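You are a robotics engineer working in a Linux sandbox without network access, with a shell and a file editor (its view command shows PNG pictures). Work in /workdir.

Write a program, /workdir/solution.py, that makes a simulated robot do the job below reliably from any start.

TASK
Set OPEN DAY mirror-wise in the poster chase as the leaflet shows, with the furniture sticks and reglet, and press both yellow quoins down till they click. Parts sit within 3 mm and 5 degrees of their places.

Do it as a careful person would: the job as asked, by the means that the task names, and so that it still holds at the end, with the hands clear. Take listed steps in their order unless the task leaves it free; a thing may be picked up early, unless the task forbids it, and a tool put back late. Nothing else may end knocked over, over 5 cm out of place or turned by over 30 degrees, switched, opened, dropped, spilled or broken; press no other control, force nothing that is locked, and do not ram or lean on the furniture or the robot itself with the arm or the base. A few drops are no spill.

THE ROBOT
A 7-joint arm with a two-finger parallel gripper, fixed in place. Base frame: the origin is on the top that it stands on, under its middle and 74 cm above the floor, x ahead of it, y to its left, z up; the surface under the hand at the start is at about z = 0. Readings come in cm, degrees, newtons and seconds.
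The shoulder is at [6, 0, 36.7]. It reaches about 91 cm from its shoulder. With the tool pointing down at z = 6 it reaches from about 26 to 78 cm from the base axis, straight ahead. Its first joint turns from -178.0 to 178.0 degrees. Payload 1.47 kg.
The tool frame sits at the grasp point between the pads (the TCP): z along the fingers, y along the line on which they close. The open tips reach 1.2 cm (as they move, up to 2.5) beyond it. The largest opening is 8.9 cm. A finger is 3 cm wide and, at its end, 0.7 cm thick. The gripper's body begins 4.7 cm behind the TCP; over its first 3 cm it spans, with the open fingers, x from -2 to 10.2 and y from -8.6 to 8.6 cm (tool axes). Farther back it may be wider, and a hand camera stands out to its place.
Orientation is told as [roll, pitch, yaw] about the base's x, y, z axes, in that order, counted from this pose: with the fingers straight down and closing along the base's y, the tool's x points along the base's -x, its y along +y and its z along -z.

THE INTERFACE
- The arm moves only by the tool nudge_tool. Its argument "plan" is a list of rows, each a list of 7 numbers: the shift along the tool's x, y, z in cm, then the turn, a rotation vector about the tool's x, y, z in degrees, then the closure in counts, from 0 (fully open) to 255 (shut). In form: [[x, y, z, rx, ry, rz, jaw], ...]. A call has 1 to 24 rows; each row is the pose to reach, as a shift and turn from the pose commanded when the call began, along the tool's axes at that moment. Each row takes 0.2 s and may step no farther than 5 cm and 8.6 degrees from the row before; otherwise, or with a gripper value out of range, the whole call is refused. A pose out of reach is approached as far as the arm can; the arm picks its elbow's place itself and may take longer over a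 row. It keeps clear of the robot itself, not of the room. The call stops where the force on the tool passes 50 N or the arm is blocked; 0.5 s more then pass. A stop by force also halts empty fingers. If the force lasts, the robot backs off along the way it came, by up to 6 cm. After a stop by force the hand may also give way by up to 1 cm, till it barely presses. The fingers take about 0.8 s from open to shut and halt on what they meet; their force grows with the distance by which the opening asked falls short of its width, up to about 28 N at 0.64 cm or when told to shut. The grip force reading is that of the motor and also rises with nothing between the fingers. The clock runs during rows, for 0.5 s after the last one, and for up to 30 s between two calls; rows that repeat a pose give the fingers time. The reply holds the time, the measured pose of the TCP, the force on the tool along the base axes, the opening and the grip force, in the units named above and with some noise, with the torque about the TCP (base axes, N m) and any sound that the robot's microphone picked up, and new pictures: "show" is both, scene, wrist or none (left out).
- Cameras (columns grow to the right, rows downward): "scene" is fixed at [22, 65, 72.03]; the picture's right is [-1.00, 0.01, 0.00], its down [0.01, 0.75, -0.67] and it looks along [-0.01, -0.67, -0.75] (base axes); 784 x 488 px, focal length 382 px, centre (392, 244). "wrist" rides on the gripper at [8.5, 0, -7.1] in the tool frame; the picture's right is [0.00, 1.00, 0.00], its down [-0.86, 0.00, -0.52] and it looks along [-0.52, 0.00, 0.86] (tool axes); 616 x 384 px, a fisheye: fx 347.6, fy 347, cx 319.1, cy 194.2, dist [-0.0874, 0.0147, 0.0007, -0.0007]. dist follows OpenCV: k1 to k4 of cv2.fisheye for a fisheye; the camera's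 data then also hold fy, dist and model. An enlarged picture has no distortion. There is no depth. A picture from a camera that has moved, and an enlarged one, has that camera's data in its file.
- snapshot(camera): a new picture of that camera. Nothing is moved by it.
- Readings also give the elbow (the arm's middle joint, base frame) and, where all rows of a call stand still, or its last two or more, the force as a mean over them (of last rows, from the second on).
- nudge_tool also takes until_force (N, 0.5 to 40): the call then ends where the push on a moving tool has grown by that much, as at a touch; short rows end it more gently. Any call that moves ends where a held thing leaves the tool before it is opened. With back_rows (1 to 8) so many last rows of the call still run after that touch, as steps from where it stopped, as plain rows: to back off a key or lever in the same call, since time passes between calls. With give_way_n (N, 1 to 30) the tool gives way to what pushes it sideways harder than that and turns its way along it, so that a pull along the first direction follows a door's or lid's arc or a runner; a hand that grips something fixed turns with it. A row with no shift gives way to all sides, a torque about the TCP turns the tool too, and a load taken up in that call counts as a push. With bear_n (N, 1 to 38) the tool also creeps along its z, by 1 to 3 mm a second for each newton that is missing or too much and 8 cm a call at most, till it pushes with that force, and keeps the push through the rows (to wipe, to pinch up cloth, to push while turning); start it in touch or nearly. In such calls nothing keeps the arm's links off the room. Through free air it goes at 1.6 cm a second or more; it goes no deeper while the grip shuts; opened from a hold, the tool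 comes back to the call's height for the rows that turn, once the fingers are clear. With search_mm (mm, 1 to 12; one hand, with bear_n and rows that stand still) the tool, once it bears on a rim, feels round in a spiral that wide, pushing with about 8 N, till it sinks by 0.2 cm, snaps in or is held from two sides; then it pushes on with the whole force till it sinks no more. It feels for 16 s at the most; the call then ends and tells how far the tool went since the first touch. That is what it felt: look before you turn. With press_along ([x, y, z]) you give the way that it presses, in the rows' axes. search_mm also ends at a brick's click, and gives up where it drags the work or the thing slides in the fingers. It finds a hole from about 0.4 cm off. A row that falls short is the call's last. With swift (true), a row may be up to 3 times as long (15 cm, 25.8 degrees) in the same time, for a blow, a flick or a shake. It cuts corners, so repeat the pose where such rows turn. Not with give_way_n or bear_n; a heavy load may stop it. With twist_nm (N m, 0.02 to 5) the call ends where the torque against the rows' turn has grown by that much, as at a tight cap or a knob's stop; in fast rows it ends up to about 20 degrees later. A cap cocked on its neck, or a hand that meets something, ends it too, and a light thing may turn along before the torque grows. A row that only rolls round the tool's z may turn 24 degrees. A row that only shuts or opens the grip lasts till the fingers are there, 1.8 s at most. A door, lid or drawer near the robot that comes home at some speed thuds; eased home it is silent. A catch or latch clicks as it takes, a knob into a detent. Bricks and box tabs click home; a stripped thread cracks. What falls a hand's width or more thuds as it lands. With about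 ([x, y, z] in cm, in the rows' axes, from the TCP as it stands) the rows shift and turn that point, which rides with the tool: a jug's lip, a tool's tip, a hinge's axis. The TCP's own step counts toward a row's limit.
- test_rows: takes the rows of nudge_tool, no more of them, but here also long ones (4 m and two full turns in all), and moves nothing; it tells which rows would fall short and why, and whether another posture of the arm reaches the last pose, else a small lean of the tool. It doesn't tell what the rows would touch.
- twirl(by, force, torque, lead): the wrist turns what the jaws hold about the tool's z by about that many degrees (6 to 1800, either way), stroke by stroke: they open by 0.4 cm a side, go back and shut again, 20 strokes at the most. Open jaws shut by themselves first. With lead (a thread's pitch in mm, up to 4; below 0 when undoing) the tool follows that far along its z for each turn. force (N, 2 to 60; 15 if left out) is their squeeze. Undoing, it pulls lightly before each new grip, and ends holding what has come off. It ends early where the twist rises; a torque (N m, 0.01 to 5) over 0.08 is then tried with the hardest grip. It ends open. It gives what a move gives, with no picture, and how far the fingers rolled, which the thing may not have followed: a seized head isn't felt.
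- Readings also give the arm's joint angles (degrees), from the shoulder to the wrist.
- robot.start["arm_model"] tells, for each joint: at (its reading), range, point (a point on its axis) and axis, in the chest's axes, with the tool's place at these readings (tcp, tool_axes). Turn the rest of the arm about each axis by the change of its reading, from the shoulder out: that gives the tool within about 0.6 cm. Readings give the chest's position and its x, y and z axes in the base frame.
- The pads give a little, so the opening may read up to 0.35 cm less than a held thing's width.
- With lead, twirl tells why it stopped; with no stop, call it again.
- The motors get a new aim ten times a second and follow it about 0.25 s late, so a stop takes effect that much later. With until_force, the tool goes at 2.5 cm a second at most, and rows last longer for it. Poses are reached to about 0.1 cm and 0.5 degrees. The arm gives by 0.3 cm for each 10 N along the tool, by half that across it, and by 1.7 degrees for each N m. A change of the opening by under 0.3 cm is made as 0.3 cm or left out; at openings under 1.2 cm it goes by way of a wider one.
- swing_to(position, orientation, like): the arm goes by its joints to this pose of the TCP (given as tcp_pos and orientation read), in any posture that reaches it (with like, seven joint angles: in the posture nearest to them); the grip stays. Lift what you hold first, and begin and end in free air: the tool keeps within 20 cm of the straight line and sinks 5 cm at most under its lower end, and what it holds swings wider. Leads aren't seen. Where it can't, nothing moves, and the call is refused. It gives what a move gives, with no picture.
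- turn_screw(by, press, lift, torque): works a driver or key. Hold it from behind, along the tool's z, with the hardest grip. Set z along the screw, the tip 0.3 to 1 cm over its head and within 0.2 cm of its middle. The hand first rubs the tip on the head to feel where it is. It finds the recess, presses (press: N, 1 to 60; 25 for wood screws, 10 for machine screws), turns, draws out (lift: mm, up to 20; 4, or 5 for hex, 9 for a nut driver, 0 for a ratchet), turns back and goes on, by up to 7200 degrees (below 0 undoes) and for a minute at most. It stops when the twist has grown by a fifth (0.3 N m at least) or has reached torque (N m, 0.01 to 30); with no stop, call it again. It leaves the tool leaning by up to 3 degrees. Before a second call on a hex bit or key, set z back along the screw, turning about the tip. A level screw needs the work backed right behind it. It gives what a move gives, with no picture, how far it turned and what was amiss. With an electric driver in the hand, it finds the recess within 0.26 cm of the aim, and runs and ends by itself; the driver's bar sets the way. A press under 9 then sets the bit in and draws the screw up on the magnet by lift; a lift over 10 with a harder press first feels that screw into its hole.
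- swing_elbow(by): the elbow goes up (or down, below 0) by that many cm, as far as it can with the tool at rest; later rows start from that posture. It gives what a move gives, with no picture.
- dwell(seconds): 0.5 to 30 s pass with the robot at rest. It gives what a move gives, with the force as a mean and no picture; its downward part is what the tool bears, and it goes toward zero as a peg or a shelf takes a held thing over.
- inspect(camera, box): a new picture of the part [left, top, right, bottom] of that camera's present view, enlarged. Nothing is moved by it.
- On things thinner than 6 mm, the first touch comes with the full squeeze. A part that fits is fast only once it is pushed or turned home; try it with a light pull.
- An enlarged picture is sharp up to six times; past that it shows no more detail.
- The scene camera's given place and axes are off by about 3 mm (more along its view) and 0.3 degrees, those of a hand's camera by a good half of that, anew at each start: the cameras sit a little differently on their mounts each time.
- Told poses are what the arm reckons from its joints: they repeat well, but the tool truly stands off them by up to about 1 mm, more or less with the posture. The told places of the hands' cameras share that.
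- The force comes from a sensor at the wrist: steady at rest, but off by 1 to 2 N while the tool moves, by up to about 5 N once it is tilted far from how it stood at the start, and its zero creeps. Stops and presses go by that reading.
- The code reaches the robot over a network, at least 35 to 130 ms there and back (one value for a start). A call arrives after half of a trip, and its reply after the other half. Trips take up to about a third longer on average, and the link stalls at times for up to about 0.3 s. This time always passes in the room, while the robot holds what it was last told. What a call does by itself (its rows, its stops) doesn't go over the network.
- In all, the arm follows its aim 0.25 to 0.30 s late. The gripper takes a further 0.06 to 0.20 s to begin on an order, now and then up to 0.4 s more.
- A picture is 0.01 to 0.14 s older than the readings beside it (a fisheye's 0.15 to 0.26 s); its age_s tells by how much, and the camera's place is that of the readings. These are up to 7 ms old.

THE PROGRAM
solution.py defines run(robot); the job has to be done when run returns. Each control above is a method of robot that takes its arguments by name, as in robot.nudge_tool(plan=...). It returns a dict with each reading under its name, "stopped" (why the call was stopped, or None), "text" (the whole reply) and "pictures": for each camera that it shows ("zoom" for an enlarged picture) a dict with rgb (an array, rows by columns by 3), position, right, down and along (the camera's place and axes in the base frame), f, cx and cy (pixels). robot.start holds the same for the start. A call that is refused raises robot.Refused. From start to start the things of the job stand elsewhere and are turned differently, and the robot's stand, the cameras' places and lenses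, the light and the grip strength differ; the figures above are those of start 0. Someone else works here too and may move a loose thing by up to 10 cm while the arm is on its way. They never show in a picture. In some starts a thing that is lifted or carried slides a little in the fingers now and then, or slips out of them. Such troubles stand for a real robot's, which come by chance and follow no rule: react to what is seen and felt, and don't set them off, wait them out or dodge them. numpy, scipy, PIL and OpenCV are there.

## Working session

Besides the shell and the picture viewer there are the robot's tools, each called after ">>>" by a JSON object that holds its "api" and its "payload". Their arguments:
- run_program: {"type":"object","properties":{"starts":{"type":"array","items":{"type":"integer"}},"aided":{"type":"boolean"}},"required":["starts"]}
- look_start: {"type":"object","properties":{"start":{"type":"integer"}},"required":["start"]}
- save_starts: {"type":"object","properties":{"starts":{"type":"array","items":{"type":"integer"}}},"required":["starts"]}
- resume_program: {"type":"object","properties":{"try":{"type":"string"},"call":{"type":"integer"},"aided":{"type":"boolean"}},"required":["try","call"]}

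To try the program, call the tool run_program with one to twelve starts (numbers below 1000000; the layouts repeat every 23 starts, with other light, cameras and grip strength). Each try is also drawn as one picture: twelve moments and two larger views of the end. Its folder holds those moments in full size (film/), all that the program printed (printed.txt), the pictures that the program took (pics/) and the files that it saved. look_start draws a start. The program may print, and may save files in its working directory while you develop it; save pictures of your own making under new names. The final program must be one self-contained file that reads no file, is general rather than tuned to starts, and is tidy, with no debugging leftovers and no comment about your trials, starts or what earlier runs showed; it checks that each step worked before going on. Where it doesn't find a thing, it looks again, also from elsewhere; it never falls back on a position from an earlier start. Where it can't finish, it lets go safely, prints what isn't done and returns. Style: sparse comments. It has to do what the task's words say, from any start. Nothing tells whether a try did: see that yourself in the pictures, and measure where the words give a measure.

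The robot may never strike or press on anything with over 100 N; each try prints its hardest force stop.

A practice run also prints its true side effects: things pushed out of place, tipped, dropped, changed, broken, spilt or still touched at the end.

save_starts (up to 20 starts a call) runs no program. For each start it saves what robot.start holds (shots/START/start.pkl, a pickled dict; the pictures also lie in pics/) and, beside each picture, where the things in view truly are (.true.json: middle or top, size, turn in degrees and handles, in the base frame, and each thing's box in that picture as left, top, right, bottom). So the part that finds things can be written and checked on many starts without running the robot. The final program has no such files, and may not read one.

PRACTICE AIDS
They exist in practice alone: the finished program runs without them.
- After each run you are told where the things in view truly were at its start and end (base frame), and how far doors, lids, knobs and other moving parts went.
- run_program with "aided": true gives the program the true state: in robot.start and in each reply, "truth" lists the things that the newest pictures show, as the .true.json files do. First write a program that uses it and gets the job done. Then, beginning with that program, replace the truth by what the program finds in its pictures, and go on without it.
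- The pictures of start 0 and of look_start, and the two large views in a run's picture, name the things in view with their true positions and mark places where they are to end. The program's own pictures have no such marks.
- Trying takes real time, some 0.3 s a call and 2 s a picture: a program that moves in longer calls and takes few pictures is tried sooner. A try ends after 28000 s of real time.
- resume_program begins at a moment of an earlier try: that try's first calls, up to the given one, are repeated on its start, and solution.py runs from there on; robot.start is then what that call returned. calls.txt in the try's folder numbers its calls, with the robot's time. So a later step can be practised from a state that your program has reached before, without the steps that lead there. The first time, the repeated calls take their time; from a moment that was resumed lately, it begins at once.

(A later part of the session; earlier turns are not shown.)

```bash
cd /workdir && cat src/1_model.py src/3_arm.py
```

```text
"""Sets OPEN DAY mirror-wise in the poster chase and locks it with the two quoins.

Lengths are in cm, angles in degrees, poses are 4 x 4 matrices.
"""
import collections
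import functools
import heapq
import itertools
from contextlib import suppress
from dataclasses import dataclass, replace

import cv2
import numpy as np
from numpy.linalg import inv, norm
from scipy.spatial import ConvexHull
from scipy.spatial.transform import Rotation

# The chase's frame: origin under its middle, y toward HEAD, x toward the short quoin.
INNER = (8.25, 7.85)
OUTER = (10.45, 10.05)
FLOOR, RIM = 0.4, 2.0
RED_MARKS = ((-4.4, 1.4, -8.7, -8.2), (8.6, 9.1, -2.1, 2.1))

LEAFLET_WIDTH, LEAFLET_HEIGHT, LEAFLET_LEAN = 42.0, 30.6, 30.0
LETTER_DEPTH, LETTER_HEIGHT, RELIEF = 5.1, 2.3, 0.25

# Each block's width and its raised glyph as seen from above, in tenths of a mm.
GLYPHS = {
    'O': (3.71, '20,-239 58,-230 88,-213 114,-190 136,-161 152,-124 164,-82 171,-28 171,28 164,82 152,124 136,161 '
                '114,190 88,213 58,230 20,239 -20,239 -58,230 -88,213 -114,190 -136,161 -152,124 -164,82 -171,28 '
                '-171,-28 -164,-82 -152,-124 -136,-161 -114,-190 -88,-213 -58,-230 -20,-239 | -13,-163 -47,-149 '
                '-76,-116 -94,-65 -100,0 -94,65 -76,116 -47,149 -13,163 13,163 47,149 76,116 94,65 100,0 94,-65 '
                '76,-116 47,-149 13,-163'),
    'P': (3.21, '144,-238 144,238 -27,239 -70,230 -96,215 -113,200 -132,171 -146,112 -146,74 -140,29 -128,-1 '
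                '-102,-38 -62,-63 -32,-70 73,-70 73,-238 | -61,37 -71,71 -69,116 -58,138 -38,156 -17,162 73,162 '
                '73,8 -21,8 -43,17'),
    'E': (2.91, '130,-237 130,238 -121,238 -121,161 63,161 63,41 -106,41 -106,-35 63,-35 63,-162 -130,-162 '
                '-130,-237'),
    'N': (3.60, '164,-237 164,237 77,237 -96,-124 -96,237 -164,237 -164,-237 -73,-237 96,119 96,-237'),
    'D': (4.21, '-38,-232 10,-238 195,-238 195,238 10,238 -39,231 -76,218 -111,199 -139,176 -164,142 -182,101 '
                '-192,60 -196,0 -192,-60 -182,-101 -164,-142 -139,-176 -111,-199 -76,-218 | -46,-141 -69,-119 '
                '-89,-86 -103,-24 -103,24 -89,86 -69,119 -46,141 -20,155 20,162 104,162 104,-162 20,-162 -20,-155'),
    'A': (4.71, '-220,-237 -130,-237 -86,-116 86,-116 130,-237 220,-237 56,238 -56,238 | -64,-38 0,161 64,-38'),
    'Y': (4.51, '-47,-237 47,-237 47,-42 208,238 113,238 0,42 -113,238 -208,238 -47,-42'),
    'B': (3.41, '-66,-234 -38,-238 154,-238 154,238 -40,238 -68,230 -92,218 -121,187 -136,135 -131,75 -110,36 '
                '-78,12 -119,-8 -140,-32 -152,-60 -156,-116 -152,-150 -135,-186 -96,-222 | -59,82 -62,116 -56,140 '
                '-44,155 -12,165 82,165 82,46 -14,46 -48,62 | -80,-122 -82,-82 -73,-56 -57,-40 -23,-30 82,-30 '
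                '82,-166 -21,-166 -46,-161 -68,-146'),
    'V': (4.01, '40,-237 183,237 103,237 0,-148 -103,237 -183,237 -40,-237'),
}


class Trouble(Exception):
    """A step did not work and has to be looked at and tried again."""


class Cramped(Trouble):
    """The fingers have no room to take a part where it lies."""


def shift(x=0.0, y=0.0, z=0.0):
    pose = np.eye(4)
    pose[:3, 3] = x, y, z
    return pose


def raised(pose, height):
    return shift(z=height) @ pose


def turn(axis, angle):
    i, j = {'x': (1, 2), 'y': (2, 0), 'z': (0, 1)}[axis]
    c, s = np.cos(np.radians(angle)), np.sin(np.radians(angle))
    pose = np.eye(4)
    pose[i, i], pose[i, j], pose[j, i], pose[j, j] = c, -s, s, c
    return pose


def twist(six):
    pose = shift(*six[:3])
    pose[:3, :3] = cv2.Rodrigues(np.radians(np.asarray(six[3:], float)))[0]
    return pose


def untwist(pose):
    return np.r_[pose[:3, 3], Rotation.from_matrix(pose[:3, :3]).as_rotvec(degrees=True)]


def apply(pose, points):
    return np.asarray(points, float) @ pose[:3, :3].T + pose[:3, 3]


def unit(v):
    return v / (norm(v, axis=-1, keepdims=True) + 1e-12)


def wrap(angle):
    return (angle + 180.0) % 360.0 - 180.0


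def bearing(v):
    return np.degrees(np.arctan2(v[1], v[0]))


def tilt(pose):
    return np.degrees(np.arccos(np.clip(pose[2, 2], -1, 1)))


def apart(a, b):
    return norm(a[:2, 3] - b[:2, 3])


def at_height(points, z):
    points = np.asarray(points, float)
    return np.concatenate([points[..., :2], np.full(points.shape[:-1] + (1,), float(z))], -1)


def pointing(heading, lean=0.0, roll=0.0):
    """The tool pointing down with its camera toward heading; lean tips the fingers that way."""
    return turn('z', heading) @ turn('x', 180) @ turn('y', lean) @ turn('x', roll)


@dataclass
class Box:
    pose: np.ndarray
    half: np.ndarray

    @classmethod
    def between(cls, low, high, frame=np.eye(4)):
        low, high = np.array(low, float), np.array(high, float)
        return cls(frame @ shift(*(low + high) / 2), abs(high - low) / 2)

    def grown(self, margin):
        return Box(self.pose, self.half + margin)

    def corners(self):
        return apply(self.pose, np.array(list(itertools.product((-1, 1), repeat=3))) * self.half)

    def skin(self, spacing):
        axes = [np.linspace(-h, h, int(np.ceil(2 * h / spacing)) + 1) for h in self.half]
        grid = np.stack(np.meshgrid(*axes), -1).reshape(-1, 3)
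        return apply(self.pose, grid[(abs(grid) > self.half - 1e-6).any(1)])

    def local(self, points):
        return (points - self.pose[:3, 3]) @ self.pose[:3, :3]

    def distance(self, points):
        d = abs(self.local(points)) - self.half
        return norm(np.maximum(d, 0), axis=-1) + np.minimum(d.max(-1), 0)

    def hides(self, eye, points):
        start = self.local(eye)
        ray = self.local(points) - start + 1e-9
        a, b = (-self.half - start) / ray, (self.half - start) / ray
        enter, leave = np.minimum(a, b).max(-1), np.maximum(a, b).min(-1)
        return (enter < leave) & (leave > 0) & (enter < 1 - 0.15 / norm(ray, axis=-1))


class Shape:
    """A convex part, centred, with z up as it stands in the forme and x along its line."""

    def __init__(self, name, kind, colour, size, corners=None, glyph=()):
        self.name, self.kind, self.colour, self.glyph = name, kind, colour, glyph
        self.size = np.array(size, float)
        self.corners = Box(np.eye(4), self.size / 2).corners() if corners is None else np.array(corners)
        self.top = self.corners[:, 2].max()
        self.radius = norm(self.size) / 2
        self.alike = [np.eye(4)]
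        if kind != 'letter' or name in 'ON':
            self.alike.append(turn('z', 180))
        if kind == 'stick':
            rolls = range(0, 360, 90 if size[1] == size[2] else 180)
            self.alike = [a @ turn('x', roll) for a in self.alike for roll in rolls]

        hull = ConvexHull(self.corners)
        rows = []
        for i, j in itertools.combinations(range(len(hull.simplices)), 2):
            shared = np.intersect1d(hull.simplices[i], hull.simplices[j])
            faces = hull.equations[[i, j], :3]
            if len(shared) == 2 and faces[0] @ faces[1] < 0.9999:
                a, b = self.corners[shared]
                rows += [(p, unit(b - a), *faces) for p in along(a, b)]
        self.edges = np.array(rows).transpose(1, 0, 2)
        skin = Box(np.eye(4), self.size / 2).skin(0.22)
        self.faces = skin[(skin @ hull.equations[:, :3].T + hull.equations[:, 3]).max(1) < 0.05]
        rows = [(p, unit(b - a)) for loop in glyph for a, b in zip(loop, np.roll(loop, -1, 0)) for p in along(a, b)]
        self.strokes = np.array(rows).reshape(-1, 2, 3).transpose(1, 0, 2)

    def resting(self, attitude, x, y, ground=0.0):
        return shift(x, y, ground + abs(attitude[2, :3]) @ self.size / 2) @ attitude

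    def usual_rests(self):
        return [turn('x', 90), np.eye(4)] if self.kind == 'quoin' else [np.eye(4)]

    def tumbled_rests(self):
        if self.kind == 'letter':
            return [turn('x', 90), turn('x', -90), turn('y', 90), turn('y', -90), turn('x', 180)]
        if self.kind == 'quoin':
            return [turn('x', 180)]
        return [turn('x', 90)] if self.size[1] != self.size[2] else []

    def quarter_turns(self, pose):
        """How often it has to be turned over to be upright. A flat reglet goes by way of standing on its end."""
        if self.kind != 'stick':
            return round(tilt(pose) / 90)
        return 0 if any(tilt(pose @ alike) < 45 for alike in self.alike) else 1 if abs(pose[2, 0]) > 0.7 else 2

    def leans(self):
        if self.kind == 'stick':
            return [turn('y', angle) for angle in (0, 9, 20)]
        angles = (-50, -25, 25, 50) if self.kind == 'letter' else (-25, 25)
        return [np.eye(4)] + [turn(axis, angle) for axis in 'xy' for angle in angles]


def along(a, b, most=18):
    length = norm(b - a)
    count = min(most, int(np.ceil(length / 0.28))) if length > 0.2 else 0
    inset = min(0.2, length / 2)
    return [a + unit(b - a) * s for s in np.linspace(inset, length - inset, count)]


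def letter_shape(name):
    width, text = GLYPHS[name]
    half = np.array([width, LETTER_DEPTH, LETTER_HEIGHT]) / 2
    loops = [np.array([pair.split(',') for pair in loop.split()], float) / 100 for loop in text.split('|')]
    body = Box.between(-half, half - [0, 0, RELIEF]).corners()
    return Shape(name, 'letter', 'wood', 2 * half, body, [at_height(loop, half[2]) for loop in loops])


def quoin_shape(name, length):
    rings = ((-1.05, 0.22), (-0.15, 0.0), (0.98, 0.0), (1.05, 0.07))
    corners = [(sx * (length / 2 - inset), sy * (0.65 - inset), z)
               for z, inset in rings for sx in (-1, 1) for sy in (-1, 1)]
    return Shape(name, 'quoin', 'yellow', (length, 1.3, 2.1), corners)


SHAPES = {shape.name: shape for shape in [
    *map(letter_shape, GLYPHS),
    Shape('short stick', 'stick', 'wood', (13.5, 1.6, 1.6)),
    Shape('long stick', 'stick', 'wood', (15.6, 1.6, 1.6)),
    Shape('reglet', 'stick', 'red', (13.5, 0.8, 1.6)),
    quoin_shape('long quoin', 5.8),
    quoin_shape('short quoin', 4.2),
]}


@dataclass(eq=False)
class Part:
    """twin is the longer or shorter part that this may just as well be, while one of its ends is hidden."""
    shape: Shape
    pose: np.ndarray
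    twin: 'Part' = None

    def box(self):
        return Box(self.pose, self.shape.size / 2)


def chase_walls(chase):
    (a, b), (c, d) = INNER, OUTER
    spans = ((-c, -d, -a, d), (a, -d, c, d), (-c, -d, c, -b), (-c, b, c, d),
             (-5.0, -b, -4.5, -7.07), (1.5, -b, 2.0, -7.07), (7.47, -2.7, a, -2.2), (7.47, 2.2, a, 2.7))
    return [Box.between((x0, y0, 0), (x1, y1, RIM), chase) for x0, y0, x1, y1 in spans]


def leaflet_boxes(leaflet):
    """The leaning board and its stand; the frame lies at the board's foot with y to the back."""
    half = LEAFLET_WIDTH / 2
    return [Box.between((-half, 0, 0), (half, 1, LEAFLET_HEIGHT), leaflet @ turn('x', -LEAFLET_LEAN)),
            Box.between((-half, 7, 0), (half, 19.5, 13), leaflet),
            Box.between((-half, 0.5, 0), (half, 19.5, 1), leaflet)]


ROBOT_STAND = [Box.between((-14, -13.6, 6.4), (14.3, 22.2, 10.4))] + [
    Box.between((-11, -4.6, 0), (11, 4.6, 7), turn('z', a)) for a in (0, 45, 90, 135)]
ROBOT_COLUMN = Box.between((-3, -9, 10), (15, 9, 45))

OPENINGS = (0.0, 0.79, 1.69, 3.28, 5.08, 6.8, 8.89)
WIDE = OPENINGS[-1]
FINGER, FINGER_HALF_WIDTH = 0.7, 1.5


def jaw_counts(opening):
    return int(round(np.interp(opening, OPENINGS, (255, 230, 205, 160, 110, 60, 0))))


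def tip_reach(opening):
    """How far the fingertips stand beyond the TCP."""
    return float(np.interp(opening, OPENINGS, (2.44, 2.49, 2.51, 2.47, 2.28, 1.93, 1.22)))


def finger_boxes(opening, hand=np.eye(4)):
    """Blade, rib and knuckle of each finger."""
    y, tip = opening / 2, tip_reach(opening)
    spans = ((FINGER_HALF_WIDTH, FINGER, 0, 4.0), (0.9, 1.35, 0.8, 4.0), (1.4, 2.0, 4.0, 5.5), (1.4, 4.2, 5.3, 7.0))
    return [Box.between((-x, side * y, tip - back), (x, side * (y + thick), tip - front), hand)
            for side in (-1, 1) for x, thick, front, back in spans]


HAND_BODY = [Box.between(*span) for span in (
    ((-3.8, -5, -18), (3.8, 5, -7.7)), ((-5.3, -3, -12.3), (-3, 3, -7.8)),
    ((6.8, -3, -10.3), (10.3, 3, -6.4)), ((3, -3, -17), (9, 3, -8.5)))]
HAND_LENGTH, WRIST_OFFSET, STRETCH = 24.7, 7.6, 64.3


class Linkage:
    """The arm's geometry, for judging reach and the room that its links need."""

    def __init__(self, start, hand):
        model = start['arm_model']
        self.at, self.limits, self.hand = np.array(model['at']), np.array(model['range']), hand
        self.points, self.axes = np.array(model['point']) + start['chest position'], unit(np.array(model['axis']))
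        self.shoulder = self.points[1]

    def forward(self, joints):
        pose, points, axes = np.eye(4), [], []
        for point, axis, angle in zip(self.points, self.axes, np.radians(joints - self.at)):
            points.append(pose[:3, :3] @ point + pose[:3, 3])
            axes.append(pose[:3, :3] @ axis)
            link = np.eye(4)
            link[:3, :3] = cv2.Rodrigues(axis * angle)[0]
            link[:3, 3] = point - link[:3, :3] @ point
            pose = pose @ link
        return pose @ self.hand, np.array(points), np.array(axes)

    def azimuth(self, point):
        return bearing(point[:2] - self.shoulder[:2])

    def stretch(self, hand):
        heel = apply(hand, [0, 0, -HAND_LENGTH]) - self.shoulder
        return np.hypot(heel @ hand[:3, 2], norm(heel @ hand[:3, :2]) - WRIST_OFFSET)

    def inverse(self, hand):
        """Joint angles with the elbow up, or None."""
        if self.stretch(hand) > STRETCH:
            return None
        side = self.azimuth(apply(hand, [0, 0, -HAND_LENGTH]))
        joints = np.array([side, 20, 0, 130, 0, 45, wrap(side - heading_of(hand))])
        scale = np.array([1, 1, 1, 0.4, 0.4, 0.4])
        for count in range(30):
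            pose, points, axes = self.forward(joints)
            spin = np.degrees(cv2.Rodrigues(hand[:3, :3] @ pose[:3, :3].T)[0].ravel())
            miss = np.r_[hand[:3, 3] - pose[:3, 3], spin] * scale
            if norm(miss) < 0.1 and count > 1:
                inside = (joints > self.limits[:, 0] + 3) & (joints < self.limits[:, 1] - 3)
                return joints if inside.all() and abs(joints[6]) < 160 else None
            jacobian = (np.c_[np.radians(np.cross(axes, pose[:3, 3] - points)), axes] * scale).T
            relax = -joints * (0, 0, 0.3, 0, 0.03, 0, 0) * (count < 12)
            step = relax + jacobian.T @ np.linalg.solve(jacobian @ jacobian.T + 1e-4 * np.eye(6), miss - jacobian @ relax)
            joints = np.clip(joints + step / max(1, abs(step).max() / 25), *self.limits.T)
        return None

    def spheres(self, joints):
        hand, points, _ = self.forward(joints)
        centres = np.r_[apply(hand, [(0, 0, -20), (0, 0, -HAND_LENGTH)]), np.linspace(points[5], points[3], 7)]
        return centres, np.r_[5.5, 6.0, np.full(7, 7.5)]


def sweep(first, last):
    return np.linspace(first, last, 3 + int((abs(last - first) / (2.5, 2.5, 3, 3, 5, 5, 8)).max()))[1:-1]


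def heading_of(hand):
    return wrap(bearing(hand[:, 1]) + 90)


def strain(joints):
    """How awkward a posture is: a swung or folded elbow, a twisted or bent-back wrist."""
    return (((joints[[2, 4, 6]] / (45, 90, 120)) ** 2).sum()
            + max(0, -28 - joints[1]) / 6 + max(0, joints[3] - 168) / 8 + max(0, -30 - joints[5]) / 20)


def clearance(points, hand, opening, held=None, spheres=None, margin=0.6):
    """The room left between the hand, with what it holds and the arm, and the points or the table."""
    spread = 6 + 0.3 * opening
    fingers = finger_boxes(opening)
    boxes = fingers + HAND_BODY + [Box.between((-2.1, -spread, -9.5), (2.1, spread, -4.7))]
    margins = np.array([margin / 6 if i < len(fingers) else margin for i in range(len(boxes))])
    middles = np.array([box.pose[:3, 3] for box in boxes])
    halves = np.array([box.half for box in boxes]) + margins[:, None]
    local = apply(inv(hand), points)
    local = local[(abs(local[:, 0]) < 16) & (abs(local[:, 1]) < 12) & (abs(local[:, 2] + 6) < 15)]
    gaps = [(abs(local.T.copy() - middles[..., None]) - halves[..., None]).max(1).min(initial=3.0),
            (apply(hand, middles)[:, 2] - halves @ abs(hand[2, :3])).min()]
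    if held is not None:
        gaps += [held.distance(local).min(initial=3.0), apply(hand, held.corners())[:, 2].min()]
    if spheres is not None:
        centres, radii = spheres[0], spheres[1] + margin - 0.6
        near = points[points[:, 2] > (centres[:, 2] - radii).min() - 3]
        gaps += [(norm(near[:, None] - centres, axis=-1) - radii).min(initial=3.0), (centres[:, 2] - radii).min()]
    return min(gaps)


def steps_between(start, goal, step, angle=8.0):
    change = untwist(inv(start) @ goal)
    count = max(1, int(np.ceil(max(norm(change[:3]) / step, norm(change[3:]) / angle))))
    return [start @ twist(change * k / count) for k in range(1, count + 1)]


class Router:
    """Finds clear ways for the arm, as poses between which it goes by its joints."""

    def __init__(self, arm, points, held):
        self.arm, self.links, self.points, self.held = arm, arm.links, points, held

    def room(self, joints):
        hand = self.links.forward(joints)[0]
        room = clearance(self.points, hand, self.arm.opening, self.held, self.links.spheres(joints))
        return min(room, ROBOT_COLUMN.distance(apply(hand, self.held.corners())).min()) if self.held else room

    def passable(self, first, last):
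        """Whether the arm keeps about as clear between two postures as it is in them."""
        least = min(self.room(first), self.room(last), 1.3) - 0.3
        return abs(last - first)[:6].max() < 70 and all(self.room(joints) > least for joints in sweep(first, last))

    def waypoints(self, start, goal):
        """Poses along the direct way, and higher, nearer to the robot or farther from it."""
        direct = [self.links.forward(joints)[0] for joints in np.linspace(self.arm.joints, self.links.inverse(goal), 5)]
        for pose, height in zip([start, *direct[1:-1], goal], np.linspace(start[2, 3], goal[2, 3], 5)):
            outward = pose[:2, 3] - self.links.shoulder[:2]
            for out in (0, -10, 10, 36 - norm(outward), 48 - norm(outward)):
                for z in (height + 1.5, height + 5, height + 11, max(height + 16, 38)):
                    yield shift(*out * unit(outward), z - pose[2, 3]) @ pose

    def route(self, goal, refused=()):
        if self.links.inverse(goal) is None:
            raise Trouble('a place is out of reach')
        poses = [self.arm.aim, goal] + [pose for pose in self.waypoints(self.arm.aim, goal)
                                        if all(norm(pose - other) > 4 for other in refused)]
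        weighted = np.array(poses) * (6, 6, 6, 1) * [[1], [1], [1.8], [0]]
        lengths = norm(weighted[:, None] - weighted, axis=(2, 3))

        @functools.cache
        def posture(i):
            joints = self.links.inverse(poses[i]) if i else self.arm.joints
            return joints if i < 2 or joints is not None and self.room(joints) > 1 and joints[1] > -40 else None

        queue, reached = [(0.0, 0.0, (0,))], set()
        while queue:
            _, spent, way = heapq.heappop(queue)
            here = way[-1]
            if here in reached or posture(here) is None or here and not self.passable(posture(way[-2]), posture(here)):
                continue
            if here == 1:
                return [poses[i] for i in way[1:]]
            reached.add(here)
            for there, cost in enumerate(spent + lengths[here] + 5):
                heapq.heappush(queue, (cost + lengths[there, 1] + 5 * (there != 1), cost, way + (there,)))
        raise Trouble('no clear way for the arm')


class Arm:
    """Moves the hand through poses in the base frame and takes pictures with its camera."""

    def __init__(self, robot):
        self.robot, self.camera, self.clicked = robot, Camera(), False
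        self.read(robot.start)
        self.aim, self.jaw = self.pose, jaw_counts(self.opening)
        self.links = Linkage(robot.start, self.pose)
        self.lens = View(robot.start['pictures']['wrist'], self.camera, self.pose, self.opening)

    def read(self, reply):
        self.reply, self.opening, self.joints = reply, reply['gripper_width'], np.array(reply['joint angles'])
        self.clicked |= any(sound in str(reply.get('heard')) for sound in ('click', 'snap'))
        roll, pitch, yaw = reply['orientation']
        attitude = turn('z', yaw) @ turn('y', pitch) @ turn('x', roll) @ turn('y', 180)
        self.pose = raised(shift(*reply['tcp_pos']) @ attitude, -self.camera.level)

    def set_level(self, height):
        """Counts heights from this one from now on."""
        self.camera.level += height
        self.pose, self.aim = raised(self.pose, -height), raised(self.aim, -height)

    def send(self, poses, **options):
        """Runs one call. Rows count from the commanded pose, so that is tracked apart from the measured one."""
        before = self.aim
        rows = [[*map(float, untwist(inv(before) @ pose)), self.jaw] for pose in poses]
        self.read(self.robot.nudge_tool(plan=rows, **options))
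        self.aim = poses[-1]
        if self.reply['stopped']:
            way = [pose for a, b in zip([before] + poses, poses) for pose in steps_between(a, b, 0.02, 0.2)]
            self.aim = min([before] + way, key=lambda pose: norm((pose - self.pose) * (5, 5, 5, 1)))
        miss = untwist(inv(self.aim) @ self.pose)
        astray = norm(miss[:3]) > 0.45 or norm(miss[3:]) > 1.6
        if self.reply['stopped'] or norm(self.reply['wrist_force']) < 7:
            self.aim = self.pose if astray else self.aim @ twist(miss * (0.1 if options else 0.3))
        return self.reply['stopped'] or ('the hand fell short' if astray and not options else None)

    def move(self, *goals, step=4.0):
        poses = [pose for a, b in zip((self.aim,) + goals, goals) for pose in steps_between(a, b, step)]
        poses += poses[-1:]
        for chunk in np.array_split(poses, int(np.ceil(len(poses) / 21))):
            reason = self.send(list(chunk))
            if reason:
                raise Trouble(reason)

    def feel(self, goal, force=5.0, step=0.3):
        """Moves slowly toward goal till something pushes back; returns the way that was left."""
        poses = steps_between(self.aim, goal, step, 1.0)
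        for chunk in np.array_split(poses, int(np.ceil(len(poses) / 24))):
            reason = self.send(list(chunk), until_force=force)
            if reason and 'force' not in reason:
                raise Trouble(reason)
            if reason:
                return norm(goal[:3, 3] - self.aim[:3, 3]) + 1e-3
        return 0.0

    def grip(self, opening):
        if self.jaw != jaw_counts(opening):
            self.jaw = jaw_counts(opening)
            self.send([self.aim])

    def swing(self, goal):
        """Goes by the joints, always to the same posture: the arm's own error changes with it."""
        angles = Rotation.from_matrix((goal @ turn('y', 180))[:3, :3]).as_euler('xyz', degrees=True)
        try:
            self.read(self.robot.swing_to(position=raised(goal, self.camera.level)[:3, 3].tolist(),
                                          orientation=angles.tolist(), like=self.links.inverse(goal).tolist()))
        except self.robot.Refused:
            return False
        self.aim = self.pose if self.reply['stopped'] else goal
        if self.reply['stopped']:
            raise Trouble(self.reply['stopped'])
        return True

    def follow(self, goal, posture):
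        """Takes the way of a swing in rows, which leaves the elbow to the arm."""
        self.move(*[self.links.forward(joints)[0] for joints in sweep(self.joints, posture)], goal)

    def settle(self):
        self.read(self.robot.dwell(seconds=1.0))
        if norm(self.pose - self.aim) > 0.15:
            self.aim = self.pose

    def snapshot(self):
        return View(self.robot.snapshot(camera='wrist')['pictures']['wrist'], self.camera, self.pose, self.opening)

    def zoom(self, points):
        """An enlarged picture that just holds the points, as far as they are in view."""
        pixels = self.lens.project(apply(self.lens.hand @ inv(self.pose), points))
        size = np.array([self.lens.width, self.lens.height])
        low, high = np.clip(pixels.min(0), 0, size - 90), np.clip(pixels.max(0), 90, size)
        half = np.maximum((high - low) / 2 + 4, 45)
        box = np.r_[np.maximum((low + high) / 2 - half, 0), np.minimum((low + high) / 2 + half, size)]
        reply = self.robot.inspect(camera='wrist', box=[int(edge) for edge in box])
        return View(reply['pictures']['zoom'], self.camera, self.pose, self.opening)
```

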